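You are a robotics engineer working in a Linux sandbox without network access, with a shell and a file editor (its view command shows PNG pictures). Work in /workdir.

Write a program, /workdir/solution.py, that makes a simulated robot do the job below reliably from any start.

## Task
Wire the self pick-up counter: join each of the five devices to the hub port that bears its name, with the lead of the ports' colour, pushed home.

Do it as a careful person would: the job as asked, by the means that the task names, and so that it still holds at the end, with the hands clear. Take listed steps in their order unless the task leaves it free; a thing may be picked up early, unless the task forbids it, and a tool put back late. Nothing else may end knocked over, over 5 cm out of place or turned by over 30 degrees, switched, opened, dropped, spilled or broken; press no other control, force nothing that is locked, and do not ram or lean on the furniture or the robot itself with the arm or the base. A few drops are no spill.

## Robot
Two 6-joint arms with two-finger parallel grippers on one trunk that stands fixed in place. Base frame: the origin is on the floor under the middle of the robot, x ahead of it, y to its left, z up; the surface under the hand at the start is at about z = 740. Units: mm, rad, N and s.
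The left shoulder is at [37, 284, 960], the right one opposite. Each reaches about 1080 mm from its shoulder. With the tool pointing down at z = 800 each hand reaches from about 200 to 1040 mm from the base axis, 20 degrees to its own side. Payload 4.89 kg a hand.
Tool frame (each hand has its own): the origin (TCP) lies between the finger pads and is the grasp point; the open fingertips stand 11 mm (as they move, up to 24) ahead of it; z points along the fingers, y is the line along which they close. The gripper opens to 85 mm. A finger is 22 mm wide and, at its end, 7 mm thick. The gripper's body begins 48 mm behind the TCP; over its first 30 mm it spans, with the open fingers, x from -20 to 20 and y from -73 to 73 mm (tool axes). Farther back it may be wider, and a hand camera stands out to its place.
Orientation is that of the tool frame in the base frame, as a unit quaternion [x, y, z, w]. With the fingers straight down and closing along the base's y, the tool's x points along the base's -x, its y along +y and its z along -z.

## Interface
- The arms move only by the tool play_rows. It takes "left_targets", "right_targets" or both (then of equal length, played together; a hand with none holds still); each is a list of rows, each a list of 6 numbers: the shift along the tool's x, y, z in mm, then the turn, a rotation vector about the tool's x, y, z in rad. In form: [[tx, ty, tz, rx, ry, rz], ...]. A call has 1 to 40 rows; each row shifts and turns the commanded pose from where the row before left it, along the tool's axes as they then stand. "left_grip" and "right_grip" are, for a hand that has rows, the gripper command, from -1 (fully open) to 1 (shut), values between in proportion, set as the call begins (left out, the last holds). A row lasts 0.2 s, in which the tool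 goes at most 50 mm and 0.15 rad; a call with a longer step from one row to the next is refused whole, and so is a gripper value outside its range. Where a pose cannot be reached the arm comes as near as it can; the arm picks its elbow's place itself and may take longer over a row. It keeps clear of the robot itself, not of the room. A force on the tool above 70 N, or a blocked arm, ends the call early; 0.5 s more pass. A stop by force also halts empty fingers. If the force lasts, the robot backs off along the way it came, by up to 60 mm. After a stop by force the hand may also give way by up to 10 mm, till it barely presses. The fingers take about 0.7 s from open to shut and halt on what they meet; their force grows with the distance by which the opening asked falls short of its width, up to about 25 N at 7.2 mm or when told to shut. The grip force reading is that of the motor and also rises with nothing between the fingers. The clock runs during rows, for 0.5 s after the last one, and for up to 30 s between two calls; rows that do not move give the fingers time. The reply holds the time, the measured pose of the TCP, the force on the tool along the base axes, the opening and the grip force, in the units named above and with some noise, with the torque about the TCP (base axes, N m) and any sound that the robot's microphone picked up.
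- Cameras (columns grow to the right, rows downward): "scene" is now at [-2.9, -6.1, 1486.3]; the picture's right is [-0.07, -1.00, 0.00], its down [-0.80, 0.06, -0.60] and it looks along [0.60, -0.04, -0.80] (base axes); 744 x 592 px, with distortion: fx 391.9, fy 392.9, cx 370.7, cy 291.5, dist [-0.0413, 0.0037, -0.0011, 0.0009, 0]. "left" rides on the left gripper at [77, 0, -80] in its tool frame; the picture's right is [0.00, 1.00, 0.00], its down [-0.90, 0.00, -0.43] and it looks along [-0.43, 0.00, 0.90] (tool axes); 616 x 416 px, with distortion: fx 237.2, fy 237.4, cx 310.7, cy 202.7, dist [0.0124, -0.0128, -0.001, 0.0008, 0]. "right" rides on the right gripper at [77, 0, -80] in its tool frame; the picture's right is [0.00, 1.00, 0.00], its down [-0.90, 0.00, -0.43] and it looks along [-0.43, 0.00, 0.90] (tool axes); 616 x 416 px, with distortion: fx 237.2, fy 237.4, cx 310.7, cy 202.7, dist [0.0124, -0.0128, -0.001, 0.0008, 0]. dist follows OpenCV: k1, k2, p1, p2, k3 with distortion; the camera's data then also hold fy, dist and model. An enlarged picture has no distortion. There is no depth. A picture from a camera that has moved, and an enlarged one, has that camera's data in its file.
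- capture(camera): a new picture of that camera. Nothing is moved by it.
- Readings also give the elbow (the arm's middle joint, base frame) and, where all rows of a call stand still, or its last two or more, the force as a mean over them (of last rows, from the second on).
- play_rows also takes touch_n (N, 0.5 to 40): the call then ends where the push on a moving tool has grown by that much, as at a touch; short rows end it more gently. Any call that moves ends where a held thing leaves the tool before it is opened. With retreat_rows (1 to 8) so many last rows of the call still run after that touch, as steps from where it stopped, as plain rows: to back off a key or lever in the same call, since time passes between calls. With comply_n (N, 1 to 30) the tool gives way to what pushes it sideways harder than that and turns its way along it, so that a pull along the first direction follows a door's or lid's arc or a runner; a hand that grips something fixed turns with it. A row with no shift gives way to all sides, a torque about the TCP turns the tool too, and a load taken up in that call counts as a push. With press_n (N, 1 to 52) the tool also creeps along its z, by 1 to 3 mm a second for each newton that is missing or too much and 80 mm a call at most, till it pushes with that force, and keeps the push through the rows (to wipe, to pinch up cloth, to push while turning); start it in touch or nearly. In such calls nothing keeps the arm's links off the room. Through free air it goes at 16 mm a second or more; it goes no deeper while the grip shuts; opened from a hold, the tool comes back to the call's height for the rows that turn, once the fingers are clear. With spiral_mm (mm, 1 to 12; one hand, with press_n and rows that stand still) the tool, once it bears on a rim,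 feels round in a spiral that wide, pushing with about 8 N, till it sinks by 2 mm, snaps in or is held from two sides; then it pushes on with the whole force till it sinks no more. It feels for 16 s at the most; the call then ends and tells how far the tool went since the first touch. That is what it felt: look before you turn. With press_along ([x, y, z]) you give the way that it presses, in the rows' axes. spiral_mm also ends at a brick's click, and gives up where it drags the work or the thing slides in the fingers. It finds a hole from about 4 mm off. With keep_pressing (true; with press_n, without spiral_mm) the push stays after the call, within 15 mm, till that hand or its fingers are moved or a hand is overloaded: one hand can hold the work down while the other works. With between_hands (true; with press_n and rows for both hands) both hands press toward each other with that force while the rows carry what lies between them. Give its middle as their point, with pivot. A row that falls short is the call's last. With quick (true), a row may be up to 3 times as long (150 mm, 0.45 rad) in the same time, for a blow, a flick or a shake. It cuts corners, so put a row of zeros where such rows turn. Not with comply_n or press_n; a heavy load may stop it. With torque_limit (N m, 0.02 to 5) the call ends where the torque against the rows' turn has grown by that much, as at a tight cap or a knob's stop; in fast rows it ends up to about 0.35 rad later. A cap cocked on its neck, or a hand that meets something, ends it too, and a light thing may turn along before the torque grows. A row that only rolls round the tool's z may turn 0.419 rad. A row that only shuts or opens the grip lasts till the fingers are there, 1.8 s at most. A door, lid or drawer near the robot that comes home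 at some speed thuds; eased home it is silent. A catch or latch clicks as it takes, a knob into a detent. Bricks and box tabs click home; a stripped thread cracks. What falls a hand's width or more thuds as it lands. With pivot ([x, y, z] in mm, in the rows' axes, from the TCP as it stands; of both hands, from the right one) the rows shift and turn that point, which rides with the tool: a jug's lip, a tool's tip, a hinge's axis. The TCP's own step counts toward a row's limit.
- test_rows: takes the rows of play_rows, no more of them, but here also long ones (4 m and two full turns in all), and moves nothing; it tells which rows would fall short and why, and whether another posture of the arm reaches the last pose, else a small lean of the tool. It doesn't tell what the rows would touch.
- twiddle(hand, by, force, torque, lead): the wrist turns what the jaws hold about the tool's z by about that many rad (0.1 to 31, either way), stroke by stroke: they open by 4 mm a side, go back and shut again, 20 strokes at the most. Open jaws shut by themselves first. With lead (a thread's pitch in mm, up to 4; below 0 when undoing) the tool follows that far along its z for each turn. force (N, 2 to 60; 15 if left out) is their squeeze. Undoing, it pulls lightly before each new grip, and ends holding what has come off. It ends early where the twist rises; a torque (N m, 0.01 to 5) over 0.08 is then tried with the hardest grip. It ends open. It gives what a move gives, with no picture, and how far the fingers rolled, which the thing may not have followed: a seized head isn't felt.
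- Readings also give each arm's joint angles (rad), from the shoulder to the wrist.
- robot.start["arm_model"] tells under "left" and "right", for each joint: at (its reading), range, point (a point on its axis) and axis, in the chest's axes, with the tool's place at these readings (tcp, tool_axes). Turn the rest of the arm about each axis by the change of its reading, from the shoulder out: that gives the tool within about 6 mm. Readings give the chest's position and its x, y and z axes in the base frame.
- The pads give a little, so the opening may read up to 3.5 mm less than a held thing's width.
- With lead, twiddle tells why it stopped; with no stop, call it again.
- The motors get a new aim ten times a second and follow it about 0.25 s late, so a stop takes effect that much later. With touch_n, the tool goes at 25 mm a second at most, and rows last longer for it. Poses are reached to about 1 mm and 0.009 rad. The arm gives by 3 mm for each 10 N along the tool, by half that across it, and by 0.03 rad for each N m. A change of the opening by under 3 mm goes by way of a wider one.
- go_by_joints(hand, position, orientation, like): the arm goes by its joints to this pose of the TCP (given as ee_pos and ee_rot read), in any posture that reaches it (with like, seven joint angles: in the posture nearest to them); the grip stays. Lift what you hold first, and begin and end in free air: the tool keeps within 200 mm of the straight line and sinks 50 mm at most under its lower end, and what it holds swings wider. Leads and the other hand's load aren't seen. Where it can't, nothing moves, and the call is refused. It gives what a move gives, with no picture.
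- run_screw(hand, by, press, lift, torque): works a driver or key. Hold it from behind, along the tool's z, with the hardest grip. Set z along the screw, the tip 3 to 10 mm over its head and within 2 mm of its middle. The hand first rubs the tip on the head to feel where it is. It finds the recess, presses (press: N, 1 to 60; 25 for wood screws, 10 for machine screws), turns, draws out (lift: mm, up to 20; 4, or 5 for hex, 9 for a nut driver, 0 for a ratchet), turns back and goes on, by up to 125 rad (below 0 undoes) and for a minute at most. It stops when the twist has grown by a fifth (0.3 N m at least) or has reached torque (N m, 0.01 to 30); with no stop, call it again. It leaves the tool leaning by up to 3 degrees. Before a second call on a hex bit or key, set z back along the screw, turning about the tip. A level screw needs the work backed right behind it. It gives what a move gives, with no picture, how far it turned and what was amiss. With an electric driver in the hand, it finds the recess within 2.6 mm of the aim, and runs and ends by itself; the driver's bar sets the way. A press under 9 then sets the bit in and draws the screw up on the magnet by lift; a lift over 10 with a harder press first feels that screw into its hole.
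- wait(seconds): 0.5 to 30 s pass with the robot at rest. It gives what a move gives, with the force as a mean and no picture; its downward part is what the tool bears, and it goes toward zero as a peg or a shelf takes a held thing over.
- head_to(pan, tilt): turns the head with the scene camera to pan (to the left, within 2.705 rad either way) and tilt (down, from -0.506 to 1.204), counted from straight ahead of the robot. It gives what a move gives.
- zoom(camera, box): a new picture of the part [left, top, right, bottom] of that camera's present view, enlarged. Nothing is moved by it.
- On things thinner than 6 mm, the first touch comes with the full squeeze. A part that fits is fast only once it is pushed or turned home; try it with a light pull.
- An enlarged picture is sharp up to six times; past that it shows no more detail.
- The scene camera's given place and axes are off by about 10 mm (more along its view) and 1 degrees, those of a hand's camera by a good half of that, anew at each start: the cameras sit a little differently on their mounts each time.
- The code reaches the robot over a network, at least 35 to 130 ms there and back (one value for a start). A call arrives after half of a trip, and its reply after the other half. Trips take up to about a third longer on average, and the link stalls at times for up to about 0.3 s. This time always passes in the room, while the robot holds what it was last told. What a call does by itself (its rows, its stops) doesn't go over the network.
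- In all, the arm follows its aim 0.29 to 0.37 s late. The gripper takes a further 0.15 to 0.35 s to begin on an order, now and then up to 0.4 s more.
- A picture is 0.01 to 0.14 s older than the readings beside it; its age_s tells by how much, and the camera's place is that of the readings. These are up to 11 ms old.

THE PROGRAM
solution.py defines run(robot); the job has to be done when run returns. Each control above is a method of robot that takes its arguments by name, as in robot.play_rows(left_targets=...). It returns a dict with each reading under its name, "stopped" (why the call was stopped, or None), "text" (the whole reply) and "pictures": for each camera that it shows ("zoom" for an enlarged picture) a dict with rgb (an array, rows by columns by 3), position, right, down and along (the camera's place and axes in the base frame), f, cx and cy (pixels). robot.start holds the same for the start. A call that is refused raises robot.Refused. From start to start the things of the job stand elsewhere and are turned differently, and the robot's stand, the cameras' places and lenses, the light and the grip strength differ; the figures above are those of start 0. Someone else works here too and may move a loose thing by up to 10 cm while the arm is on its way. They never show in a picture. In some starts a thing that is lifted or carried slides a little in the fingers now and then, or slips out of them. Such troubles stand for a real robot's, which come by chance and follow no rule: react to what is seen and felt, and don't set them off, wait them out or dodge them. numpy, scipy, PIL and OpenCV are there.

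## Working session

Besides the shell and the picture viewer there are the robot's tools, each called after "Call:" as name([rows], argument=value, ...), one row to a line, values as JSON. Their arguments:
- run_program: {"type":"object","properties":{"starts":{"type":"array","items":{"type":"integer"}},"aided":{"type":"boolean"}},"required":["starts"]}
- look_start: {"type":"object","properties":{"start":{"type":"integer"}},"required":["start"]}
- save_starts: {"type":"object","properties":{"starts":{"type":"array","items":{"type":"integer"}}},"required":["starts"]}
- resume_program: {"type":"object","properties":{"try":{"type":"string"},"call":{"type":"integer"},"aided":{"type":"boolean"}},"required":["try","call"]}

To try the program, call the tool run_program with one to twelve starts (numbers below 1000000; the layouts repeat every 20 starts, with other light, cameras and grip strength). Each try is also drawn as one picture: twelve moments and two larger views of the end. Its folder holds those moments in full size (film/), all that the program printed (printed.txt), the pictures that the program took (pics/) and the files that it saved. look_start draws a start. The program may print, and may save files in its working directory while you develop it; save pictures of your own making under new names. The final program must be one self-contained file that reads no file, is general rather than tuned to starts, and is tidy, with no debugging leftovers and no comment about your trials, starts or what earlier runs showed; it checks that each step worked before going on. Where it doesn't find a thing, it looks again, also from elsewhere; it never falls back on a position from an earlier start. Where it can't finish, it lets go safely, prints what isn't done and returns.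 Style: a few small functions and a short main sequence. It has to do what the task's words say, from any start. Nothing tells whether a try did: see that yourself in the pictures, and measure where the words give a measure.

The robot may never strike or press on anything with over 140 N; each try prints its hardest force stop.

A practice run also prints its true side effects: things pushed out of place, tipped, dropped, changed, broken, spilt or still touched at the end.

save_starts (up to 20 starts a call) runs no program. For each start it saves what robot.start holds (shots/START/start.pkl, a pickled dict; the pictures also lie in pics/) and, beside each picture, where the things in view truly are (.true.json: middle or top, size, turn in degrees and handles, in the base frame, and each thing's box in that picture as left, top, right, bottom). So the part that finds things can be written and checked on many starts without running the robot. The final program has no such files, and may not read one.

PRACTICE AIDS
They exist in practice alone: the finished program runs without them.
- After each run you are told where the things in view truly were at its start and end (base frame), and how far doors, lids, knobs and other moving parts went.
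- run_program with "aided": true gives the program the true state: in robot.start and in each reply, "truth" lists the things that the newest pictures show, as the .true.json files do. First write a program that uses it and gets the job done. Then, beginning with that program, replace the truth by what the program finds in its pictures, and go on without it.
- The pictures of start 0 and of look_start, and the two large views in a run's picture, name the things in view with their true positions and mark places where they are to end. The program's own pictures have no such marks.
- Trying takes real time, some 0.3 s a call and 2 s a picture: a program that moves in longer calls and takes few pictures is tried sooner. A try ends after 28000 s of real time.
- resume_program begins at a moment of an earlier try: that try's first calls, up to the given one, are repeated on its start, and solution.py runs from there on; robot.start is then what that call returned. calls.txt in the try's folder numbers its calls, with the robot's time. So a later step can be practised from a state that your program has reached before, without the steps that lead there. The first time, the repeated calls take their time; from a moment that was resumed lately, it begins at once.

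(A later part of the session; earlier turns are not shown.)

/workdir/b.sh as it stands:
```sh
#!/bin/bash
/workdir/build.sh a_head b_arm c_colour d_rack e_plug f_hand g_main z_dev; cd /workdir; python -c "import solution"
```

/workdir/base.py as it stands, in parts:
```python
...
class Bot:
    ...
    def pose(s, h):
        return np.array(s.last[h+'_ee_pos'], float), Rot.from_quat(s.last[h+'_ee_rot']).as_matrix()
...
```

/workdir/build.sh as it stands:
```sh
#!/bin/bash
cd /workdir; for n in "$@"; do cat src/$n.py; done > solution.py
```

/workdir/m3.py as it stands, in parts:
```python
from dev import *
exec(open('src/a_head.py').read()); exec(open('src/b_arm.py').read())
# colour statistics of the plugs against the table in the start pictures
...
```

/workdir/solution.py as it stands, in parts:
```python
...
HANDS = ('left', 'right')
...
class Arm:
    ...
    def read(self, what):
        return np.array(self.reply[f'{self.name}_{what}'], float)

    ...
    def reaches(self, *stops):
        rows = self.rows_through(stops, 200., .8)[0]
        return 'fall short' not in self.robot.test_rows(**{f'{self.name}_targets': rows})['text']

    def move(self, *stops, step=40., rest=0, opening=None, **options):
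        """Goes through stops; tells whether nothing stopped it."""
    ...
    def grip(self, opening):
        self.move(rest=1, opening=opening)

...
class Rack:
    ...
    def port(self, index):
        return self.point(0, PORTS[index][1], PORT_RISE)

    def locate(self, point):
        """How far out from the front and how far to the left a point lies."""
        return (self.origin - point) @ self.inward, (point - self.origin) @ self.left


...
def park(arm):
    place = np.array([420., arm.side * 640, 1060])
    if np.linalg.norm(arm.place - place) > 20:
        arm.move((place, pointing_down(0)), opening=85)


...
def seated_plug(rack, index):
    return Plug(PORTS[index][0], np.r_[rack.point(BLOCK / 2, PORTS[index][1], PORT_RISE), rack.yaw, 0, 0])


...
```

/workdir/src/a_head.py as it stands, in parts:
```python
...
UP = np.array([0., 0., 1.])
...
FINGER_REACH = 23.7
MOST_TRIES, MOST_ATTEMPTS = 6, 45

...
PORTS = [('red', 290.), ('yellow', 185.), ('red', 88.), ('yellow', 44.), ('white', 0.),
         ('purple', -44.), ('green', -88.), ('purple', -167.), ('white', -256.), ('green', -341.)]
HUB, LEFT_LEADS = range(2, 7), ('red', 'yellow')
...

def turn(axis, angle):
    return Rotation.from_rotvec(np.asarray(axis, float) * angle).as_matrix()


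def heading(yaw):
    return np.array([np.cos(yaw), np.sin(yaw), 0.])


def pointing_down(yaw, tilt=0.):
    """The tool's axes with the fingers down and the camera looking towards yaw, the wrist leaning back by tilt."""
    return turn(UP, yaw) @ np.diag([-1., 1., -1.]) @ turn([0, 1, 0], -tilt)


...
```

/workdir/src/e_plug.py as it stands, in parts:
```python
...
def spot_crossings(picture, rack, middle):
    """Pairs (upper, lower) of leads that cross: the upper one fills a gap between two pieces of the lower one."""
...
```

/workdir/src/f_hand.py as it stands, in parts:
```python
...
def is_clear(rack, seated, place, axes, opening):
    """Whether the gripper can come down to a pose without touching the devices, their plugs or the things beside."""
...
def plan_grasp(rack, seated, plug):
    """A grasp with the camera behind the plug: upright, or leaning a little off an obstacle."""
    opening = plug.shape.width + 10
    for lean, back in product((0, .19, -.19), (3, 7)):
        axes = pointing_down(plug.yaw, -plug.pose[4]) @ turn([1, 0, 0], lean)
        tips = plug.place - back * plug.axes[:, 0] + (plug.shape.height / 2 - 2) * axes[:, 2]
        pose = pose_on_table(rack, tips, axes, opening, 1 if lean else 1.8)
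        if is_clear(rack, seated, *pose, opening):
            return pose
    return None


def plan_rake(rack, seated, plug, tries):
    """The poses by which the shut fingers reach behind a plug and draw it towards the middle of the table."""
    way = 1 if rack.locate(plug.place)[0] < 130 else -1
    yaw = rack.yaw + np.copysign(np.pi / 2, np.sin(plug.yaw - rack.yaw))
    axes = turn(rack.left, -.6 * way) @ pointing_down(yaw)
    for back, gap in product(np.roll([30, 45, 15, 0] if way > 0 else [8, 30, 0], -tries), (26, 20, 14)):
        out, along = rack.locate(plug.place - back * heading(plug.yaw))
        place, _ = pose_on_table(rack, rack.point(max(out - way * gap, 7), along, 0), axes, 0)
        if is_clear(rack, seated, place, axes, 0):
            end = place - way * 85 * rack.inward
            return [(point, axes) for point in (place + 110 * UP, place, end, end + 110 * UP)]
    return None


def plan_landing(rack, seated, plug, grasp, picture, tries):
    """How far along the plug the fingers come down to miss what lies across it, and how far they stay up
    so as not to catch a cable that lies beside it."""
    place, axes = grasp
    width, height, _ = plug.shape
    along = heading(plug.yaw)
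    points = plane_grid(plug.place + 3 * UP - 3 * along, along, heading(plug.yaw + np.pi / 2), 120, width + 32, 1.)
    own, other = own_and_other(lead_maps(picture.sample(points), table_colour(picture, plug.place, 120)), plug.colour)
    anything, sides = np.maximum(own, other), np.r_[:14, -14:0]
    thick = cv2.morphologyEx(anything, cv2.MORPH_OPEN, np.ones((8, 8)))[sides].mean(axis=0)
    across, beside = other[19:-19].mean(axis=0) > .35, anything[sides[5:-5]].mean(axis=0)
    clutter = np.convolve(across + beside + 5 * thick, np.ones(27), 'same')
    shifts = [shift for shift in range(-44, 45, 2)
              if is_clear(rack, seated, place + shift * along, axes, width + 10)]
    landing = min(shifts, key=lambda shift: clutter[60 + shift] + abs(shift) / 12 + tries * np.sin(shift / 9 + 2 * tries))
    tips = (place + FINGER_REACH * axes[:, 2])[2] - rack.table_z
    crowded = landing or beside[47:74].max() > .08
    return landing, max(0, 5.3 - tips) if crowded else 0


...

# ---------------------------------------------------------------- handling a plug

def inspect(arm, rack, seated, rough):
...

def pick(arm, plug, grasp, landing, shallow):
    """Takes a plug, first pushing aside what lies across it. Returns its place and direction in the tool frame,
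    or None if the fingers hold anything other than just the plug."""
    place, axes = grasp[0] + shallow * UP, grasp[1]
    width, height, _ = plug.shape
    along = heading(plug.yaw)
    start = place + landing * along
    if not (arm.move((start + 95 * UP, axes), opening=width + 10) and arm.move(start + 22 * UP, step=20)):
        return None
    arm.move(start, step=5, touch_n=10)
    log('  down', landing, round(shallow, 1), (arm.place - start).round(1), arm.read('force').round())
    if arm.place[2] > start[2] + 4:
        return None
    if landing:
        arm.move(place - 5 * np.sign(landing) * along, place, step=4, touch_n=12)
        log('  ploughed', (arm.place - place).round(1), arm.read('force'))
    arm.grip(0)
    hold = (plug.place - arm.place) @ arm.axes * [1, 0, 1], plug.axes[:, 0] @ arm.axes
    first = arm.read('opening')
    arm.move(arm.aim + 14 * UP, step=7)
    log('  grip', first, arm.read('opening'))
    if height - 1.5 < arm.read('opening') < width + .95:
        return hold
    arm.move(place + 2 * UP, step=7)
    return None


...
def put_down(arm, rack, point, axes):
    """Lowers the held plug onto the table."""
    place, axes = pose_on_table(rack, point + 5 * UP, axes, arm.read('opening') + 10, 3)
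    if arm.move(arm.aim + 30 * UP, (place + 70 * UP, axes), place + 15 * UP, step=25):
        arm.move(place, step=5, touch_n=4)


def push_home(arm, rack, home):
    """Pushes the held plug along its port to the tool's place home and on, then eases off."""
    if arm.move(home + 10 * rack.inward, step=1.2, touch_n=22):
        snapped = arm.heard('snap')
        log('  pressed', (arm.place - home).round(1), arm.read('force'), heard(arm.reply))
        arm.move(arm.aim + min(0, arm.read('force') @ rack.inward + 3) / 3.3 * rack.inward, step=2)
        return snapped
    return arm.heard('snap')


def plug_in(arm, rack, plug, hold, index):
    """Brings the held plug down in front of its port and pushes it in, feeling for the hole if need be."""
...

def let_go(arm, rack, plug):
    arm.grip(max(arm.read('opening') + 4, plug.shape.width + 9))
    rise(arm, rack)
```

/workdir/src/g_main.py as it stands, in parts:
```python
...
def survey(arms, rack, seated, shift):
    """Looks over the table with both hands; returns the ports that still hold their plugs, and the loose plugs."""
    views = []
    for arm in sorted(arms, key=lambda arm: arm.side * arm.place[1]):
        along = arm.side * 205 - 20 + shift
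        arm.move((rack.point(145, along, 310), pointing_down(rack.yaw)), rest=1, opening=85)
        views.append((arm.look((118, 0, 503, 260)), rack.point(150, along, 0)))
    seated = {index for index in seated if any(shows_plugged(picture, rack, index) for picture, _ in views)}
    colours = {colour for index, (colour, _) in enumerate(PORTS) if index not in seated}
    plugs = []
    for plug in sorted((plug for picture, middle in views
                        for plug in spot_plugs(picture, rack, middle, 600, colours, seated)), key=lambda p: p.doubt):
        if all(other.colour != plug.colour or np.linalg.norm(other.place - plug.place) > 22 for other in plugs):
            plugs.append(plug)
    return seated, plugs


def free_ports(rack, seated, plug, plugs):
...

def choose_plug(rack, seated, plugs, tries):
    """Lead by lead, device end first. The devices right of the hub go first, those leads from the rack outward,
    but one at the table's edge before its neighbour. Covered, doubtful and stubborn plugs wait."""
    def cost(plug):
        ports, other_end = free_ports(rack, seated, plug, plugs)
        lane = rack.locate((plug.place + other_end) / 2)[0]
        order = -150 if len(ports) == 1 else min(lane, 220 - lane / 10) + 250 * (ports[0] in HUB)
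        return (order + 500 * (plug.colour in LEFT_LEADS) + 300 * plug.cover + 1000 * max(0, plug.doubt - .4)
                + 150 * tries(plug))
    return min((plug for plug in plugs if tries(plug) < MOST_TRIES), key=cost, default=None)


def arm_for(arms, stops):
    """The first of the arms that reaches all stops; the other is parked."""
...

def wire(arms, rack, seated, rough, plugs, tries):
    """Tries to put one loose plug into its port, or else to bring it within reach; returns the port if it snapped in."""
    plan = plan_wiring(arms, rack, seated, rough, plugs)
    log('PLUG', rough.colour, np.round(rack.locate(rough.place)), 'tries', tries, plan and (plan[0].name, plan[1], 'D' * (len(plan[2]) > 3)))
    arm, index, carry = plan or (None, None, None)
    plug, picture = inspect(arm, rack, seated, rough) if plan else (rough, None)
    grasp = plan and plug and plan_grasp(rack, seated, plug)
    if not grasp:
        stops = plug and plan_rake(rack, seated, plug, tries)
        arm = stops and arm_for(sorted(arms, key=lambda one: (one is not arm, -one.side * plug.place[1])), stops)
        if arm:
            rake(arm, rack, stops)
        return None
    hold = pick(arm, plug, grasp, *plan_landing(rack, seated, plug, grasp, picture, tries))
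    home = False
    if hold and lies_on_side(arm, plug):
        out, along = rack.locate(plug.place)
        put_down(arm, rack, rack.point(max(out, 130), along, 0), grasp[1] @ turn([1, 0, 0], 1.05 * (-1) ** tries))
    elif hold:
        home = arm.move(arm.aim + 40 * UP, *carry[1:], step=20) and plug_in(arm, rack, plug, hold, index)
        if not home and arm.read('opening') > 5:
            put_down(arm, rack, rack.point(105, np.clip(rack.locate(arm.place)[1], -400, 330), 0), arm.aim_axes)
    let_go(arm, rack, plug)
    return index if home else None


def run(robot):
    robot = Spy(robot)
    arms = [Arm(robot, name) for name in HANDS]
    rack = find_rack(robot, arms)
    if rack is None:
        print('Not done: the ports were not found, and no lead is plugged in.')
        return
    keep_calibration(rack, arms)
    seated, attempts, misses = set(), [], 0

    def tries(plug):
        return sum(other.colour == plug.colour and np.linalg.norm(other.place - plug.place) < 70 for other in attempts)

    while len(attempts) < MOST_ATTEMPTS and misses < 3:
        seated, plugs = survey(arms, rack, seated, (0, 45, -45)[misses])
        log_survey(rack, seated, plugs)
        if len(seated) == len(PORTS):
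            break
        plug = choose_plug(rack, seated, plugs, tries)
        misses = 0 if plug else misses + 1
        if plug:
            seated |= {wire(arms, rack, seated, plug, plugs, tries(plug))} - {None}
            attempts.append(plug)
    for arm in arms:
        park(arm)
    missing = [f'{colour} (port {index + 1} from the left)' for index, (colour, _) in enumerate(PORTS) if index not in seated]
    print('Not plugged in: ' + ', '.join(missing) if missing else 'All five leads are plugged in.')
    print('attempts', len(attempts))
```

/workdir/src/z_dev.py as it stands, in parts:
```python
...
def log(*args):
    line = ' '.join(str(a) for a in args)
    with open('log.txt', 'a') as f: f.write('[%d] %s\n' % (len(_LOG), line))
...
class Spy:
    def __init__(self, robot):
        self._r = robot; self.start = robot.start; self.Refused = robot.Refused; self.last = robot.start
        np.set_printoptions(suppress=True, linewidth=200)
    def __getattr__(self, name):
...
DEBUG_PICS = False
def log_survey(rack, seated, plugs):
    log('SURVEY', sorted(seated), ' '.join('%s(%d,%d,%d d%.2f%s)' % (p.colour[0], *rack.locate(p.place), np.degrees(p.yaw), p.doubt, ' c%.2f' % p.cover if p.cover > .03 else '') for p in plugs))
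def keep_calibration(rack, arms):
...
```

```bash
cd /workdir && cp -r src tmp/src_012 && python - <<'E'
import re
p='src/f_hand.py'; s=open(p).read()
s=s.replace('''    """A grasp with the camera behind the plug: upright, or leaning a little off an obstacle."""
    opening = plug.shape.width + 10
    for lean, back in product((0, .19, -.19), (3, 7)):
''','''    """A grasp with the camera behind the plug: upright, or leaning with a tipped plug or off an obstacle."""
    opening = plug.shape.width + 10
    tipped = np.angle(np.exp(4j * plug.pose[5])) / 4
    for lean, back in product((-.28 * np.sign(tipped) * (abs(tipped) > .4), 0, .19, -.19), (3, 7)):
''')
s=s.replace('''        if is_clear(rack, seated, place, axes, 0):
            end = place - way * 85 * rack.inward
            return''','''        end = place - way * 85 * rack.inward
        if all(is_clear(rack, seated, point, axes, 0) for point in np.linspace(place, end, 9)):
            return''')
s=s.replace('''    """How far along the plug the fingers come down to miss what lies across it, and how far they stay up
    so as not to catch a cable that lies beside it."""''','''    """How far along the plug the fingers come down to miss what lies across it, how far they stay up so as not
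    to catch a cable beside it, and how far they then draw it back so that its tip lifts nothing."""''')
s=s.replace("    width, height, _ = plug.shape\n    along = heading(plug.yaw)\n    points","    width, _, tip = plug.shape\n    along = heading(plug.yaw)\n    points")
s=s.replace('''    shifts = [shift for shift in range(-44, 45, 2)
              if is_clear(rack, seated, place + shift * along, axes, width + 10)]
    landing = min(shifts, key=lambda shift: clutter[60 + shift] + abs(shift) / 12 + tries * np.sin(shift / 9 + 2 * tries))
''','''    shifts = [shift for shift in range(-44, 45, 2)
              if is_clear(rack, seated, place + shift * along, axes, width + 10)]
    landing = min(shifts, key=lambda shift: clutter[60 + shift] + abs(shift) / 12 + tries * np.sin(shift / 9 + 2 * tries)
                  + 3 * across[47:60 + shift].sum() * (shift > 0))
    covered = np.flatnonzero(across[47:int(80 + tip)])
    withdrawal = min(38 + tip - covered[0], 4 - min(shifts)) if covered.size else 0
''')
s=s.replace("    return landing, max(0, 5.3 - tips) if crowded else 0\n","    return landing, max(0, 5.3 - tips) if crowded else 0, withdrawal\n")
s=s.replace('''def pick(arm, plug, grasp, landing, shallow):''','''def pick(arm, plug, grasp, landing, shallow, withdrawal):''')
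s=s.replace('''    if not (arm.move((start + 95 * UP, axes), opening=width + 10) and arm.move(start + 22 * UP, step=20)):
        return None
''','''    arm.move((start + 95 * UP, axes), opening=width + 10)
    arm.move((start + 22 * UP, axes), step=20)
    if np.linalg.norm(arm.place - start - 22 * UP) > 4:
        return None
''')
s=s.replace("log('  down', landing, round(shallow, 1),","log('  down', landing, round(shallow, 1), 'W%d' % withdrawal if withdrawal else '',")
s=s.replace('''    arm.move(arm.aim + 14 * UP, step=7)
''','''    arm.move(arm.aim + 3 * UP, arm.aim + 3 * UP - withdrawal * along, arm.aim + 14 * UP - withdrawal * along, step=6)
''')
s=s.replace('''    arm.move(place + 2 * UP, step=7)
    return None''','''    arm.move(arm.aim - 12 * UP, step=7)
    return None''')
s=s.replace('''def push_home(''','''def lay_flat(arm, rack, tries):
    """Rolls a plug that is held by its top and bottom, and puts it down pointing at the rack."""
    for roll, shift in product((1.05 * (-1) ** tries, -1.05 * (-1) ** tries), (0, 90, -90)):
        point = rack.point(125, np.clip(rack.locate(arm.place)[1] + shift, -250, 250), 0)
        axes = pointing_down(rack.yaw) @ turn([1, 0, 0], roll)
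        above = point + 130 * UP, pointing_down(rack.yaw)
        if arm.reaches(arm.aim + 50 * UP, above, (point + 90 * UP, axes), point + 30 * UP):
            arm.move(arm.aim + 50 * UP, above, step=20)
            return put_down(arm, rack, point, axes)
    return put_down(arm, rack, arm.place * [1, 1, 0] + rack.table_z * UP, arm.aim_axes)


def push_home(''')
s=s.replace("    if arm.move(arm.aim + 30 * UP, (place + 70 * UP, axes), place + 15 * UP, step=25):\n        arm.move(place, step=5, touch_n=4)","    arm.move(arm.aim + 30 * UP, (place + 70 * UP, axes), step=25)\n    arm.move(place + 15 * UP, step=20)\n    arm.move(place, step=5, touch_n=4)")
s=s.replace('''# ---------------------------------------------------------------- handling a plug
''','''def plan_hang(rack, index, lane):
    """The poses that lift a whole lead by one plug, lay it down afresh and bring that plug back over its port."""
    along = PORTS[index][1]
    way = np.sign(along - PORTS[mate(index)][1])
    foot = np.clip(along - 330 * way, -350, 270)
    axes = pointing_down(rack.yaw + way * np.pi / 2)
    return [(rack.point(lane, along, 200), pointing_down(rack.yaw)), (rack.point(lane, foot + 55 * way, 560), axes),
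            (rack.point(lane, foot + 55 * way, 480), axes), (rack.point(lane, foot + 150 * way, 370), axes),
            (rack.point(lane, foot + 270 * way, 230), axes), (rack.point(50, along, 130), pointing_down(rack.yaw))]


# ---------------------------------------------------------------- handling a plug
''')
s=s.replace('''def let_go(''','''def take_seated(arm, rack, index):
    """Grips a plug in its port; returns its place and direction in the tool frame, or None."""
    plug = seated_plug(rack, index)
    width, height, _ = plug.shape
    place = plug.place - 3 * rack.inward + (FINGER_REACH + 2 - height / 2) * UP
    arm.move((place + 95 * UP, pointing_down(rack.yaw)), opening=width + 10)
    arm.move(place + 22 * UP, step=20)
    if arm.move(place, step=5, touch_n=6):
        arm.grip(0)
        arm.move(rest=2)
        log('  took', arm.read('opening'))
        if abs(arm.read('opening') - width) < 1.2:
            return (plug.place - arm.place) @ arm.axes * [1, 0, 1], rack.inward @ arm.axes
    return None


def let_go(''')
open(p,'w').write(s)

p='src/a_head.py'; s=open(p).read()
s=s.replace('''def turn(axis''','''def mate(index):
    """The other port of the same colour."""
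    return next(other for other, (colour, _) in enumerate(PORTS) if colour == PORTS[index][0] and other != index)


def turn(axis''')
s=s.replace("MOST_TRIES, MOST_ATTEMPTS = 6, 45","MOST_TRIES, MOST_HANGS, MOST_ROUNDS = 6, 3, 60")
open(p,'w').write(s)

p='src/g_main.py'; s=open(p).read()
s=s.replace('''    """Looks over the table with both hands; returns the ports that still hold their plugs, and the loose plugs."""''',
'''    """Looks over the table with both hands; returns the ports that still hold their plugs, the loose plugs,
    and the pairs (upper, lower) of loose leads that cross."""''')
s=s.replace('''    return seated, plugs

''','''    crossings = {pair for picture, middle in views for pair in spot_crossings(picture, rack, middle)}
    return seated, plugs, {pair for pair in crossings if set(pair) <= colours}

''')
s=s.replace('''def choose_plug(rack, seated, plugs, tries):
    """Lead by lead, device end first. The devices right of the hub go first, those leads from the rack outward,
    but one at the table's edge before its neighbour. Covered, doubtful and stubborn plugs wait."""''','''def choose_plug(rack, seated, plugs, crossings, tries):
    """Lead by lead, device end first. The devices right of the hub go first, those leads from the rack outward,
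    but one at the table's edge before its neighbour. Covered, doubtful and stubborn plugs wait."""''')
s=s.replace('''        order = -150 if len(ports) == 1 else min(lane, 220 - lane / 10) + 250 * (ports[0] in HUB)
        return (order + 500 * (plug.colour in LEFT_LEADS) + 300 * plug.cover + 1000 * max(0, plug.doubt - .4)
                + 150 * tries(plug))''','''        left = plug.colour in LEFT_LEADS
        under = any(lower == plug.colour and (upper in LEFT_LEADS) == left for upper, lower in crossings)
        order = 900 + 100 * (plug.colour == 'red') if left else min(lane, 220 - lane / 10)
        order = -150 if len(ports) == 1 else order + 240 * under + 450 * (ports[0] in HUB)
        return order + 300 * plug.cover + 2000 * max(0, plug.doubt - .4) + 150 * tries(plug)''')
s=s.replace('''        out, along = rack.locate(plug.place)
        put_down(arm, rack, rack.point(max(out, 130), along, 0), grasp[1] @ turn([1, 0, 0], 1.05 * (-1) ** tries))
''','''        lay_flat(arm, rack, tries)
''')
s=s.replace('''    elif hold:
        home = arm.move(arm.aim + 40 * UP, *carry[1:], step=20) and plug_in(arm, rack, plug, hold, index)
        if not home and arm.read('opening') > 5:
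            put_down(arm, rack, rack.point(105, np.clip(rack.locate(arm.place)[1], -400, 330), 0), arm.aim_axes)
    let_go(arm, rack, plug)
    return index if home else None
''','''    elif hold:
        home = deliver(arm, rack, plug, hold, index, [arm.aim + 40 * UP, *carry[1:]])
    let_go(arm, rack, plug)
    return index if home else None


def lay_afresh(arms, rack, index, hangs):
    """Brings back the free end of a lead: pulls its other plug, lays the lead down anew and plugs that in again."""
    plug, stops = seated_plug(rack, index), plan_hang(rack, index, (140, 110, 170)[hangs])
    arm = arm_for(arms if plug.place[1] > 0 else arms[::-1], [stops[-1], plug.place + 20 * UP, *stops])
    log('PLUG', 'hang', index, arm and arm.name)
    hold = arm and take_seated(arm, rack, index)
    if hold and arm.move(arm.aim - 30 * rack.inward, step=3):
        deliver(arm, rack, plug, hold, index, stops)
    if arm:
        let_go(arm, rack, plug)
''')
s=s.replace('''def wire(arms''','''def deliver(arm, rack, plug, hold, index, stops):
    """Carries the held plug through stops and plugs it in; failing that, puts it down on the table."""
    home = arm.move(*stops, step=20) and plug_in(arm, rack, plug, hold, index)
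    if not home and arm.read('opening') > 5:
        put_down(arm, rack, rack.point(105, np.clip(rack.locate(arm.place)[1], -380, 300), 0), pointing_down(rack.yaw))
    return home


def wire(arms''')
i=s.index('    seated, attempts, misses')
s=s[:i]+'''    seated, tried, hung, stalled = set(range(10) if RESUMED else ()), [], [], 0

    def tries(plug):
        return sum(other.colour == plug.colour and np.linalg.norm(other.place - plug.place) < 70 for other in tried)

    for _ in range(MOST_ROUNDS):
        seated, plugs, crossings = survey(arms, rack, seated, (0, 45, -45)[stalled % 3])
        log_survey(rack, seated, plugs, crossings)
        if len(seated) == len(PORTS):
            break
        single = next((index for index in seated if mate(index) not in seated and hung.count(index) < MOST_HANGS), None)
        wanted = [plug for plug in plugs if single is None or plug.colour == PORTS[single][0]]
        plug = choose_plug(rack, seated, wanted, crossings, tries)
        stalled += 1
        if single is not None and stalled > (5 if plug else 1):
            lay_afresh(arms, rack, single, hung.count(single))
            hung, tried, stalled = hung + [single], [], 0
        elif plug:
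            index = wire(arms, rack, seated, plug, plugs, tries(plug))
            seated, tried, stalled = (seated, tried + [plug], stalled) if index is None else (seated | {index}, [], 0)
        elif stalled > 2 and single is None:
            break
    for arm in arms:
        park(arm)
    missing = [f'{colour} (port {index + 1} from the left)' for index, (colour, _) in enumerate(PORTS) if index not in seated]
    print('Not plugged in: ' + ', '.join(missing) if missing else 'All five leads are plugged in.')


'''
open(p,'w').write(s)
p='src/z_dev.py'; s=open(p).read()
s=s.replace("def log_survey(rack, seated, plugs):\n    log('SURVEY', sorted(seated),","RESUMED = False\ndef log_survey(rack, seated, plugs, crossings=()):\n    log('SURVEY', sorted(seated), ' '.join(u[0] + '>' + l[0] for u, l in crossings),")
open(p,'w').write(s)
E
./b.sh && sed -i 's/^RESUMED = False/RESUMED = True/' solution.py && tail -3 runs/012_start1/calls.txt runs/012_start7/calls.txt | cut -c1-150
```

```text
tail: option used in invalid context -- 3
```

```bash
cd /workdir && for r in 012_start1 012_start7; do tail -n 2 runs/$r/calls.txt | cut -c1-150; done
```

```text
360 687.3 s play_rows
361 690.4 s play_rows
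335 657.0 s play_rows
336 660.4 s play_rows
```

Call:
resume_program(try="012_start1", call=355, aided=true)

```text
start 1: the program crashed; ended at 683 s after 0 calls; force stops 2, the hardest at 77 N; side effects: none; picture: runs/015_start1/film.png
truly, at the start (base frame, mm): red lead middle [489.0, 75.0, 743.0]; red plug middle [480.0, 327.0, 746.0], turned 1.0 degrees; red plug middle [501.0, -177.0, 746.0], turned 178.0 degrees; purple lead middle [443.0, -72.0, 742.0]; purple plug middle [431.0, 160.0, 745.0], turned 4.0 degrees; purple plug middle [457.0, -303.0, 745.0], turned -177.0 degrees; yellow lead middle [451.0, 135.0, 743.0]; yellow plug middle [419.0, 376.0, 746.0], turned 7.0 degrees; yellow plug middle [467.0, -107.0, 746.0], turned 179.0 degrees; green lead middle [352.0, 66.0, 742.0]; green plug middle [331.0, 329.0, 745.0], turned 4.0 degrees; green plug middle [371.0, -197.0, 745.0], turned -176.0 degrees; white lead middle [273.0, -25.0, 742.0]; white plug middle [277.0, 235.0, 745.0], turned -1.0 degrees; white plug middle [271.0, -285.0, 745.0], turned 179.0 degrees
truly, at the end (base frame, mm): red lead middle [373.0, 316.0, 750.0]; red plug middle [512.0, 365.0, 775.0], turned -90.0 degrees; red plug middle [449.0, 147.0, 748.0], turned -127.0 degrees; purple lead middle [394.0, -31.0, 756.0]; purple plug middle [512.0, 31.0, 775.0], turned -90.0 degrees; purple plug middle [511.0, -92.0, 775.0], turned -90.0 degrees; yellow lead middle [451.0, 114.0, 743.0]; yellow plug middle [422.0, 355.0, 746.0], turned 5.0 degrees; yellow plug middle [467.0, -125.0, 746.0], turned 173.0 degrees; green lead middle [386.0, -136.0, 755.0]; green plug middle [514.0, -13.0, 775.0], turned -90.0 degrees; green plug middle [514.0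, -266.0, 775.0], turned -90.0 degrees; white lead middle [365.0, 65.0, 755.0]; white plug middle [345.0, 298.0, 745.0], turned -27.0 degrees; white plug middle [512.0, -128.0, 755.0], turned -131.0 degrees; battery middle [411.0, -417.0, 767.0], turned -90.0 degrees
Traceback (most recent call last):
  File "solution.py", line 856, in run
    arms = [Arm(robot, name) for name in HANDS]
            ~~~^^^^^^^^^^^^^
  File "solution.py", line 106, in __init__
    self.reply, self.lens = robot.start, robot.start['pictures'][name]
                                         ~~~~~~~~~~~~~~~~~~~~~~~^^^^^^
KeyError: 'left'
```

```bash
cd /workdir && python - <<'E'
p='src/z_dev.py'; s=open(p).read()
s=s.replace("        np.set_printoptions(","        if RESUMED: self.start = {**robot.wait(seconds=.5), 'pictures': {h: robot.capture(camera=h)['pictures'][h] for h in HANDS}}\n        np.set_printoptions(")
open(p,'w').write(s)
E
./b.sh && sed -i 's/^RESUMED = False/RESUMED = True/' solution.py
```

```text
(no output)
```

Call:
resume_program(try="012_start1", call=355, aided=true)

```text
start 1: the program ran to its end; ended at 1032 s after 176 calls; force stops 0; side effects: none; picture: runs/016_start1/film.png
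truly, at the start (base frame, mm): red lead middle [489.0, 75.0, 743.0]; red plug middle [480.0, 327.0, 746.0], turned 1.0 degrees; red plug middle [501.0, -177.0, 746.0], turned 178.0 degrees; purple lead middle [443.0, -72.0, 742.0]; purple plug middle [431.0, 160.0, 745.0], turned 4.0 degrees; purple plug middle [457.0, -303.0, 745.0], turned -177.0 degrees; yellow lead middle [451.0, 135.0, 743.0]; yellow plug middle [419.0, 376.0, 746.0], turned 7.0 degrees; yellow plug middle [467.0, -107.0, 746.0], turned 179.0 degrees; green lead middle [352.0, 66.0, 742.0]; green plug middle [331.0, 329.0, 745.0], turned 4.0 degrees; green plug middle [371.0, -197.0, 745.0], turned -176.0 degrees; white lead middle [273.0, -25.0, 742.0]; white plug middle [277.0, 235.0, 745.0], turned -1.0 degrees; white plug middle [271.0, -285.0, 745.0], turned 179.0 degrees
truly, at the end (base frame, mm): red lead middle [388.0, 273.0, 762.0]; red plug middle [512.0, 365.0, 775.0], turned -90.0 degrees; red plug middle [511.0, 163.0, 775.0], turned -139.0 degrees; purple lead middle [394.0, -20.0, 755.0]; purple plug middle [511.0, 31.0, 775.0], turned -90.0 degrees; purple plug middle [511.0, -92.0, 775.0], turned -90.0 degrees; yellow lead middle [387.0, 197.0, 757.0]; yellow plug middle [513.0, 260.0, 775.0], turned -90.0 degrees; yellow plug middle [514.0, 119.0, 775.0], turned -90.0 degrees; green lead middle [386.0, -138.0, 755.0]; green plug middle [514.0, -13.0, 775.0], turned -90.0 degrees; green plug middle [514.0, -266.0, 775.0], turned -90.0 degrees; white lead middle [389.0, -51.0, 759.0]; white plug middle [510.0, 75.0, 774.0], turned -90.0 degrees; white plug middle [510.0, -181.0, 775.0], turned -90.0 degrees; battery middle [411.0, -573.0, 767.0], turned -90.0 degrees
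All five leads are plugged in.
```

```bash
cd /workdir; python lg.py 016 -a | cut -c1-420; grep SURVEY runs/016_start1/log.txt | cut -c1-200
```

```text
== 016_start1 good 13 31 [0.21 0.47 0.82] 
pre | seated 1 0.0 | seated 2 0.0 | seated 3 0.0 | seated 3 0.0 | seated 4 0.0 | seated 4 0.04 | seated 8 0.09

[31] red [75. 71.] t0 ('left', 2, '') | fit [76.9 72.] z8.4 ypr [-37. 0. 61.] d0.02/0.003 | err [0.1 0.1 0.2] yaw 0 tilt 90 [740.0, 756.0] | down 0 0 W17 [-0.6 0.3 -0.9] [0. 1. 0.] | grip 11.9 11.9 | push [-0.3 0. -0.2] SNAP

[50] white [15. -195.] t0 None | rake [-0.9 0.6 9.8] [-0.6 -1.3 1.7] | raked [-83.8 -1. 0.9]

[63] white [74. -206.] t1 ('right', 8, '') | fit [73.4 -204.8] z5.1 ypr [-26. 3. -3.] d0.16/0.040 | err [0.1 0.1 -1.1] yaw 0 tilt 88 [740.0, 751.0] | down 16 3.0 [0.2 -0.3 0.3] [0. -0. 0.] | ploughed [1.2 1. 0.3] | grip 14.3 14.3 | push [0.7 -0.4 -0.1] SNAP

[85] white [183. 187.] t0 ('left', 4, '') | fit [183.2 186.7] z6.5 ypr [90. 3. 3.] d0.07/0.025 | err [-0.3 0.3 1.2] yaw 0 tilt 88 [740.0, 751.0] | down -24 1.7 [-0.1 -0.1 0.9] [-0. 0. 0.] | ploughed [-0.6 0.1 1.] | grip 14.0 14.0 | push [-1. -0.3 0.6] SNAP

[107] yellow [103. 279.] t0 ('left', 1, 'D') | fit [103.9 277.5] z6.7 ypr [95. -0. 3.] d0.05/0.008 | err [0. 0.2 0.5] yaw 0 tilt 90 [740.0, 753.0] | down 0 0 W20 [0.6 0.8 1.] [-0. -0. -1.] | grip 15.0 14.7 | push [-0.1 -0.3 0.3] SNAP

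[129] yellow [128. 108.] t0 ('left', 3, '') | fit [127.8 107.7] z7.2 ypr [-43. 1. 87.] d0.43/0.004 | err [-0.2 0.7 -1.] yaw -1 tilt 90 [740.0, 755.0] | down -12 2.5 W36 [-0.4 -0.6 0.] [0. 0. 0.] | ploughed [0.2 -0.3 0.2] | grip 13.0 13.0

[152] yellow [129. 156.] t1 ('left', 3, '') | fit [129.3 156.4] z6.6 ypr [-12. 3. -2.] d0.02/0.005 | err [0.1 0.1 -0.6] yaw 0 tilt 87 [739.0, 755.0] | down 0 0 W20 [-0.1 -0.5 0.9] [-0. 0. -1.] | grip 14.9 14.9 | push [-0. 0. -0.6] SNAP
[29] SURVEY [0, 5, 6, 7, 9] w>y w>r r>y y(103,279,90 d0.03) y(59,-198,-100 d0.06) r(75,70,-40 d0.06) w(179,224,59 d0.18) w(14,-195,-50 d0.51)
[50] SURVEY [0, 2, 5, 6, 7, 9] w>y y(103,279,90 d0.03) y(58,-198,-100 d0.05) w(191,224,70 d0.16) w(14,-195,-50 d0.58)
[61] SURVEY [0, 2, 5, 6, 7, 9]  y(103,277,90 d0.02) w(193,222,70 d0.14) w(73,-205,-29 d0.15) y(127,-196,70 d0.19)
[83] SURVEY [0, 2, 5, 6, 7, 8, 9]  y(103,277,90 d0.02) w(182,186,90 d0.08) y(127,-196,70 d0.29)
[105] SURVEY [0, 2, 4, 5, 6, 7, 8, 9]  y(103,279,90 d0.02) y(127,-196,-110 d0.08)
[127] SURVEY [0, 1, 2, 4, 5, 6, 7, 8, 9]  y(127,108,-40 d0.47 c0.10)
[150] SURVEY [0, 1, 2, 4, 5, 6, 7, 8, 9]  y(129,156,-10 d0.03)
[171] SURVEY [0, 1, 2, 3, 4, 5, 6, 7, 8, 9]  
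```

```bash
cd /workdir && python - <<'E'
p='src/f_hand.py'; s=open(p).read()
s=s.replace("    covered = np.flatnonzero(across[47:int(80 + tip)])\n","    covered = np.flatnonzero((across & (np.convolve(beside, np.ones(15), 'same') > 1))[47:int(80 + tip)])\n")
open(p,'w').write(s)
E
./b.sh; grep -n "^RESUMED" solution.py
```

```text
932:RESUMED = False
```

Call:
run_program(starts=[0,3,4,5,7,8,12,13], aided=true)

```text
start 0: the program ran to its end; ended at 760 s after 384 calls; force stops 0; side effects: none; picture: runs/017_start0/film.png
truly, at the start (base frame, mm): red lead middle [512.0, 51.0, 747.0]; red plug middle [557.0, 289.0, 746.0], turned -16.0 degrees; red plug middle [586.0, -165.0, 748.0], turned -138.0 degrees; purple lead middle [542.0, -67.0, 742.0]; purple plug middle [568.0, 161.0, 745.0], turned -9.0 degrees; purple plug middle [510.0, -294.0, 745.0], turned 173.0 degrees; yellow lead middle [513.0, -46.0, 744.0]; yellow plug middle [454.0, 187.0, 746.0], turned 11.0 degrees; yellow plug middle [597.0, -273.0, 746.0], turned -160.0 degrees; green lead middle [535.0, -157.0, 744.0]; green plug middle [489.0, 102.0, 745.0], turned 12.0 degrees; green plug middle [569.0, -418.0, 745.0], turned -171.0 degrees; white lead middle [397.0, 12.0, 742.0]; white plug middle [409.0, 272.0, 745.0], turned -2.0 degrees; white plug middle [387.0, -248.0, 745.0], turned 178.0 degrees; battery middle [511.0, -517.0, 767.0], turned -90.0 degrees
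truly, at the end (base frame, mm): red lead middle [487.0, 169.0, 755.0]; red plug middle [612.0, 265.0, 775.0], turned -90.0 degrees; red plug middle [612.0, 63.0, 775.0], turned 24.0 degrees; purple lead middle [516.0, -88.0, 756.0]; purple plug middle [611.0, -69.0, 775.0], turned -91.0 degrees; purple plug middle [611.0, -192.0, 775.0], turned -90.0 degrees; yellow lead middle [486.0, 95.0, 757.0]; yellow plug middle [613.0, 160.0, 775.0], turned -90.0 degrees; yellow plug middle [614.0, 19.0, 775.0], turned -90.0 degrees; green lead middle [487.0, -234.0, 754.0]; green plug middle [614.0, -113.0, 775.0], turned -90.0 degrees; green plug middle [614.0, -366.0, 775.0], turned -90.0 degrees; white lead middle [506.0, -119.0, 754.0]; white plug middle [610.0, -24.0, 775.0], turned -92.0 degrees; white plug middle [610.0, -279.0, 775.0], turned -96.0 degrees; tag barrel middle [421.0, -621.0, 772.0], turned -90.0 degrees
All five leads are plugged in.

start 3: the program ran to its end; ended at 775 s after 385 calls; force stops 0; side effects: none; picture: runs/017_start3/film.png
truly, at the start (base frame, mm): red lead middle [483.0, -106.0, 743.0]; red plug middle [488.0, 146.0, 746.0], turned -1.0 degrees; red plug middle [480.0, -358.0, 746.0], turned 179.0 degrees; purple lead middle [425.0, -163.0, 742.0]; purple plug middle [422.0, 68.0, 745.0], turned -1.0 degrees; purple plug middle [419.0, -393.0, 745.0], turned 179.0 degrees; yellow lead middle [394.0, -77.0, 743.0]; yellow plug middle [345.0, 161.0, 746.0], turned 11.0 degrees; yellow plug middle [437.0, -316.0, 747.0], turned -173.0 degrees; green lead middle [340.0, -212.0, 742.0]; green plug middle [328.0, 52.0, 745.0], turned 2.0 degrees; green plug middle [351.0, -475.0, 745.0], turned -178.0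 degrees; white lead middle [290.0, -4.0, 742.0]; white plug middle [283.0, 256.0, 745.0], turned 2.0 degrees; white plug middle [299.0, -264.0, 745.0], turned -178.0 degrees; battery middle [411.0, -567.0, 767.0], turned -90.0 degrees
truly, at the end (base frame, mm): red lead middle [388.0, 116.0, 755.0]; red plug middle [512.0, 215.0, 775.0], turned -90.0 degrees; red plug middle [512.0, 13.0, 775.0], turned -90.0 degrees; purple lead middle [406.0, -136.0, 756.0]; purple plug middle [510.0, -115.0, 775.0], turned -102.0 degrees; purple plug middle [511.0, -241.0, 775.0], turned -93.0 degrees; yellow lead middle [473.0, -29.0, 773.0]; yellow plug middle [513.0, 110.0, 775.0], turned -90.0 degrees; yellow plug middle [512.0, -32.0, 775.0], turned -86.0 degrees; green lead middle [387.0, -292.0, 754.0]; green plug middle [514.0, -163.0, 775.0], turned -90.0 degrees; green plug middle [514.0, -416.0, 775.0], turned -90.0 degrees; white lead middle [389.0, -200.0, 755.0]; white plug middle [510.0, -75.0, 774.0], turned -90.0 degrees; white plug middle [510.0, -331.0, 775.0], turned -90.0 degrees; battery middle [411.0, -619.0, 767.0], turned -90.0 degrees
All five leads are plugged in.

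start 4: the program ran to its end; ended at 1970 s after 1076 calls; force stops 0; side effects: none; picture: runs/017_start4/film.png
truly, at the start (base frame, mm): red lead middle [439.0, -20.0, 743.0]; red plug middle [438.0, 225.0, 746.0], turned 0.0 degrees; red plug middle [454.0, -258.0, 746.0], turned -158.0 degrees; purple lead middle [417.0, -156.0, 744.0]; purple plug middle [402.0, 67.0, 745.0], turned -11.0 degrees; purple plug middle [437.0, -382.0, 745.0], turned 177.0 degrees; yellow lead middle [400.0, 53.0, 743.0]; yellow plug middle [426.0, 294.0, 746.0], turned -6.0 degrees; yellow plug middle [377.0, -190.0, 746.0], turned 174.0 degrees; green lead middle [359.0, -105.0, 742.0]; green plug middle [397.0, 156.0, 745.0], turned -8.0 degrees; green plug middle [319.0, -366.0, 745.0], turned 172.0 degrees; white lead middle [295.0, 26.0, 742.0]; white plug middle [297.0, 286.0, 745.0], turned 0.0 degrees; white plug middle [296.0, -235.0, 745.0], turned 180.0 degrees; battery middle [411.0, -517.0, 767.0], turned -90.0 degrees
truly, at the end (base frame, mm): red lead middle [388.0, 163.0, 753.0]; red plug middle [512.0, 265.0, 775.0], turned -90.0 degrees; red plug middle [512.0, 63.0, 775.0], turned -90.0 degrees; purple lead middle [400.0, -123.0, 753.0]; purple plug middle [511.0, -70.0, 774.0], turned -88.0 degrees; purple plug middle [511.0, -192.0, 775.0], turned -90.0 degrees; yellow lead middle [399.0, 26.0, 755.0]; yellow plug middle [513.0, 160.0, 775.0], turned -90.0 degrees; yellow plug middle [481.0, -47.0, 757.0], turned -137.0 degrees; green lead middle [391.0, -222.0, 756.0]; green plug middle [514.0, -113.0, 775.0], turned -96.0 degrees; green plug middle [514.0, -366.0, 775.0], turned -90.0 degrees; white lead middle [450.0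, -118.0, 771.0]; white plug middle [510.0, -25.0, 775.0], turned 90.0 degrees; white plug middle [510.0, -281.0, 775.0], turned -91.0 degrees; battery middle [411.0, -621.0, 767.0], turned -90.0 degrees
Not plugged in: yellow (port 4 from the left)

start 5: the program ran to its end; ended at 853 s after 438 calls; force stops 0; side effects: none; picture: runs/017_start5/film.png
truly, at the start (base frame, mm): red lead middle [575.0, -45.0, 744.0]; red plug middle [603.0, 199.0, 746.0], turned 5.0 degrees; red plug middle [560.0, -284.0, 746.0], turned -162.0 degrees; purple lead middle [578.0, -153.0, 742.0]; purple plug middle [577.0, 78.0, 745.0], turned 0.0 degrees; purple plug middle [582.0, -384.0, 745.0], turned -179.0 degrees; yellow lead middle [517.0, 33.0, 743.0]; yellow plug middle [522.0, 276.0, 746.0], turned -1.0 degrees; yellow plug middle [510.0, -211.0, 746.0], turned 179.0 degrees; green lead middle [440.0, -12.0, 742.0]; green plug middle [467.0, 251.0, 745.0], turned -6.0 degrees; green plug middle [411.0, -274.0, 745.0], turned 174.0 degrees; white lead middle [541.0, -43.0, 742.0]; white plug middle [558.0, 217.0, 745.0], turned -4.0 degrees; white plug middle [526.0, -303.0, 745.0], turned 176.0 degrees; battery middle [561.0, -517.0, 767.0], turned -90.0 degrees
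truly, at the end (base frame, mm): red lead middle [559.0, 120.0, 790.0]; red plug middle [657.0, 262.0, 775.0], turned -82.0 degrees; red plug middle [662.0, 62.0, 775.0], turned 92.0 degrees; purple lead middle [550.0, -116.0, 756.0]; purple plug middle [661.0, -69.0, 775.0], turned -90.0 degrees; purple plug middle [661.0, -192.0, 775.0], turned -90.0 degrees; yellow lead middle [540.0, 109.0, 755.0]; yellow plug middle [663.0, 160.0, 775.0], turned -90.0 degrees; yellow plug middle [663.0, 19.0, 776.0], turned -91.0 degrees; green lead middle [547.0, -211.0, 756.0]; green plug middle [664.0, -113.0, 775.0], turned -90.0 degrees; green plug middle [664.0, -366.0, 775.0], turned -90.0 degrees; white lead middle [543.0, -144.0, 753.0]; white plug middle [660.0, -25.0, 775.0], turned -90.0 degrees; white plug middle [660.0, -281.0, 775.0], turned -90.0 degrees; tag barrel middle [471.0, -621.0, 772.0], turned -90.0 degrees
All five leads are plugged in.

start 7: the program ran to its end; ended at 761 s after 375 calls; force stops 0; side effects: none; picture: runs/017_start7/film.png
truly, at the start (base frame, mm): red lead middle [406.0, 174.0, 743.0]; red plug middle [398.0, 425.0, 746.0], turned 1.0 degrees; red plug middle [410.0, -78.0, 746.0], turned -179.0 degrees; purple lead middle [384.0, -8.0, 742.0]; purple plug middle [375.0, 223.0, 745.0], turned 2.0 degrees; purple plug middle [394.0, -239.0, 745.0], turned -178.0 degrees; yellow lead middle [324.0, 163.0, 743.0]; yellow plug middle [341.0, 405.0, 746.0], turned -4.0 degrees; yellow plug middle [306.0, -80.0, 746.0], turned 176.0 degrees; green lead middle [342.0, -37.0, 743.0]; green plug middle [404.0, 217.0, 746.0], turned -23.0 degrees; green plug middle [331.0, -298.0, 745.0], turned -180.0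 degrees; white lead middle [234.0, 161.0, 742.0]; white plug middle [245.0, -99.0, 745.0], turned -178.0 degrees; battery middle [361.0, -367.0, 767.0], turned -90.0 degrees; battery middle [361.0, -419.0, 767.0], turned -90.0 degrees
truly, at the end (base frame, mm): red lead middle [337.0, 327.0, 757.0]; red plug middle [462.0, 415.0, 775.0], turned -90.0 degrees; red plug middle [462.0, 213.0, 775.0], turned 90.0 degrees; purple lead middle [346.0, 38.0, 755.0]; purple plug middle [462.0, 81.0, 775.0], turned -90.0 degrees; purple plug middle [461.0, -42.0, 775.0], turned -90.0 degrees; yellow lead middle [336.0, 240.0, 756.0]; yellow plug middle [464.0, 310.0, 775.0], turned -90.0 degrees; yellow plug middle [463.0, 169.0, 775.0], turned -90.0 degrees; green lead middle [337.0, -88.0, 755.0]; green plug middle [464.0, 37.0, 775.0], turned -90.0 degrees; green plug middle [464.0, -216.0, 775.0], turned -90.0 degrees; white lead middle [339.0, 3.0, 756.0]; white plug middle [460.0, 125.0, 775.0], turned -90.0 degrees; white plug middle [460.0, -131.0, 775.0], turned -90.0 degrees; battery middle [361.0, -523.0, 767.0], turned -90.0 degrees
All five leads are plugged in.

start 8: the program ran to its end; ended at 1580 s after 815 calls; force stops 0; side effects: none; picture: runs/017_start8/film.png
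truly, at the start (base frame, mm): red lead middle [500.0, -11.0, 743.0]; red plug middle [531.0, 237.0, 746.0], turned -7.0 degrees; red plug middle [472.0, -258.0, 746.0], turned 178.0 degrees; purple lead middle [504.0, -44.0, 742.0]; purple plug middle [469.0, 182.0, 745.0], turned 5.0 degrees; purple plug middle [530.0, -272.0, 745.0], turned -179.0 degrees; yellow lead middle [406.0, -57.0, 744.0]; yellow plug middle [403.0, 187.0, 746.0], turned -1.0 degrees; yellow plug middle [386.0, -298.0, 747.0], turned 168.0 degrees; green lead middle [406.0, -190.0, 742.0]; green plug middle [368.0, 72.0, 745.0], turned 8.0 degrees; green plug middle [443.0, -451.0, 745.0], turned -172.0 degrees; white lead middle [322.0, -33.0, 742.0]; white plug middle [326.0, 227.0, 745.0], turned -1.0 degrees; white plug middle [320.0, -294.0, 745.0], turned 179.0 degrees; battery middle [461.0, -517.0, 767.0], turned -90.0 degrees
truly, at the end (base frame, mm): red lead middle [436.0, 174.0, 759.0]; red plug middle [561.0, 265.0, 774.0], turned -1.0 degrees; red plug middle [562.0, 63.0, 775.0], turned -9.0 degrees; purple lead middle [449.0, -102.0, 758.0]; purple plug middle [562.0, -69.0, 775.0], turned -90.0 degrees; purple plug middle [561.0, -192.0, 776.0], turned -90.0 degrees; yellow lead middle [438.0, 102.0, 755.0]; yellow plug middle [563.0, 160.0, 775.0], turned -90.0 degrees; yellow plug middle [563.0, 19.0, 775.0], turned -90.0 degrees; green lead middle [468.0, -187.0, 752.0]; green plug middle [563.0, -113.0, 775.0], turned -90.0 degrees; green plug middle [563.0, -366.0, 775.0], turned -89.0 degrees; white lead middle [441.0, -144.0, 755.0]; white plug middle [560.0, -25.0, 775.0], turned -90.0 degrees; white plug middle [560.0, -281.0, 775.0], turned -90.0 degrees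; battery middle [461.0, -621.0, 767.0], turned -90.0 degrees
All five leads are plugged in.

start 12: the program ran to its end; ended at 574 s after 271 calls; force stops 0; side effects: none; picture: runs/017_start12/film.png
truly, at the start (base frame, mm): red lead middle [482.0, 113.0, 743.0]; red plug middle [473.0, 365.0, 746.0], turned 2.0 degrees; red plug middle [491.0, -138.0, 746.0], turned -178.0 degrees; purple lead middle [460.0, 43.0, 742.0]; purple plug middle [461.0, 274.0, 745.0], turned 0.0 degrees; purple plug middle [460.0, -189.0, 745.0], turned 180.0 degrees; yellow lead middle [414.0, 138.0, 743.0]; yellow plug middle [428.0, 381.0, 746.0], turned -3.0 degrees; yellow plug middle [399.0, -106.0, 746.0], turned 177.0 degrees; green lead middle [350.0, -3.0, 744.0]; green plug middle [368.0, 257.0, 746.0], turned -18.0 degrees; green plug middle [365.0, -262.0, 745.0], turned 179.0 degrees; white lead middle [343.0, 107.0, 744.0]; white plug middle [370.0, 365.0, 745.0], turned -2.0 degrees; white plug middle [357.0, -147.0, 747.0], turned -168.0 degrees; battery middle [461.0, -417.0, 767.0], turned -90.0 degrees
truly, at the end (base frame, mm): red lead middle [437.0, 275.0, 757.0]; red plug middle [562.0, 365.0, 775.0], turned -90.0 degrees; red plug middle [562.0, 163.0, 775.0], turned 90.0 degrees; purple lead middle [445.0, -18.0, 756.0]; purple plug middle [561.0, 31.0, 775.0], turned -91.0 degrees; purple plug middle [561.0, -92.0, 775.0], turned -90.0 degrees; yellow lead middle [436.0, 189.0, 756.0]; yellow plug middle [563.0, 260.0, 775.0], turned -90.0 degrees; yellow plug middle [564.0, 119.0, 775.0], turned -90.0 degrees; green lead middle [440.0, -154.0, 755.0]; green plug middle [564.0, -13.0, 775.0], turned -100.0 degrees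; green plug middle [564.0, -266.0, 775.0], turned 79.0 degrees; white lead middle [466.0, -66.0, 762.0]; white plug middle [559.0, 75.0, 775.0], turned -91.0 degrees; white plug middle [560.0, -181.0, 775.0], turned -91.0 degrees; battery middle [461.0, -573.0, 767.0], turned -90.0 degrees
All five leads are plugged in.

start 13: the program ran to its end; ended at 841 s after 439 calls; force stops 0; side effects: none; picture: runs/017_start13/film.png
truly, at the start (base frame, mm): red lead middle [554.0, 46.0, 743.0]; red plug middle [541.0, 298.0, 746.0], turned 3.0 degrees; red plug middle [561.0, -206.0, 746.0], turned 179.0 degrees; purple lead middle [557.0, -129.0, 742.0]; purple plug middle [527.0, 100.0, 745.0], turned 8.0 degrees; purple plug middle [589.0, -358.0, 745.0], turned -172.0 degrees; yellow lead middle [479.0, -25.0, 743.0]; yellow plug middle [495.0, 217.0, 746.0], turned 1.0 degrees; yellow plug middle [460.0, -267.0, 746.0], turned 176.0 degrees; green lead middle [513.0, -137.0, 743.0]; green plug middle [484.0, 126.0, 746.0], turned 10.0 degrees; green plug middle [538.0, -400.0, 745.0], turned -174.0 degrees; white lead middle [411.0, 50.0, 742.0]; white plug middle [415.0, 310.0, 745.0], turned -1.0 degrees; white plug middle [409.0, -210.0, 745.0], turned 179.0 degrees; battery middle [511.0, -467.0, 767.0], turned -90.0 degrees
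truly, at the end (base frame, mm): red lead middle [542.0, 164.0, 759.0]; red plug middle [612.0, 315.0, 775.0], turned -90.0 degrees; red plug middle [612.0, 113.0, 775.0], turned -90.0 degrees; purple lead middle [501.0, -73.0, 754.0]; purple plug middle [612.0, -19.0, 775.0], turned -90.0 degrees; purple plug middle [611.0, -142.0, 775.0], turned -90.0 degrees; yellow lead middle [494.0, 169.0, 756.0]; yellow plug middle [614.0, 210.0, 775.0], turned -90.0 degrees; yellow plug middle [614.0, 69.0, 775.0], turned -90.0 degrees; green lead middle [494.0, -165.0, 754.0]; green plug middle [614.0, -63.0, 775.0], turned -91.0 degrees; green plug middle [614.0, -316.0, 775.0], turned -91.0 degrees; white lead middle [490.0, -96.0, 755.0]; white plug middle [610.0, 25.0, 775.0], turned -91.0 degrees; white plug middle [610.0, -231.0, 775.0], turned -90.0 degrees; tag barrel middle [421.0, -623.0, 772.0], turned -90.0 degrees
All five leads are plugged in.
```

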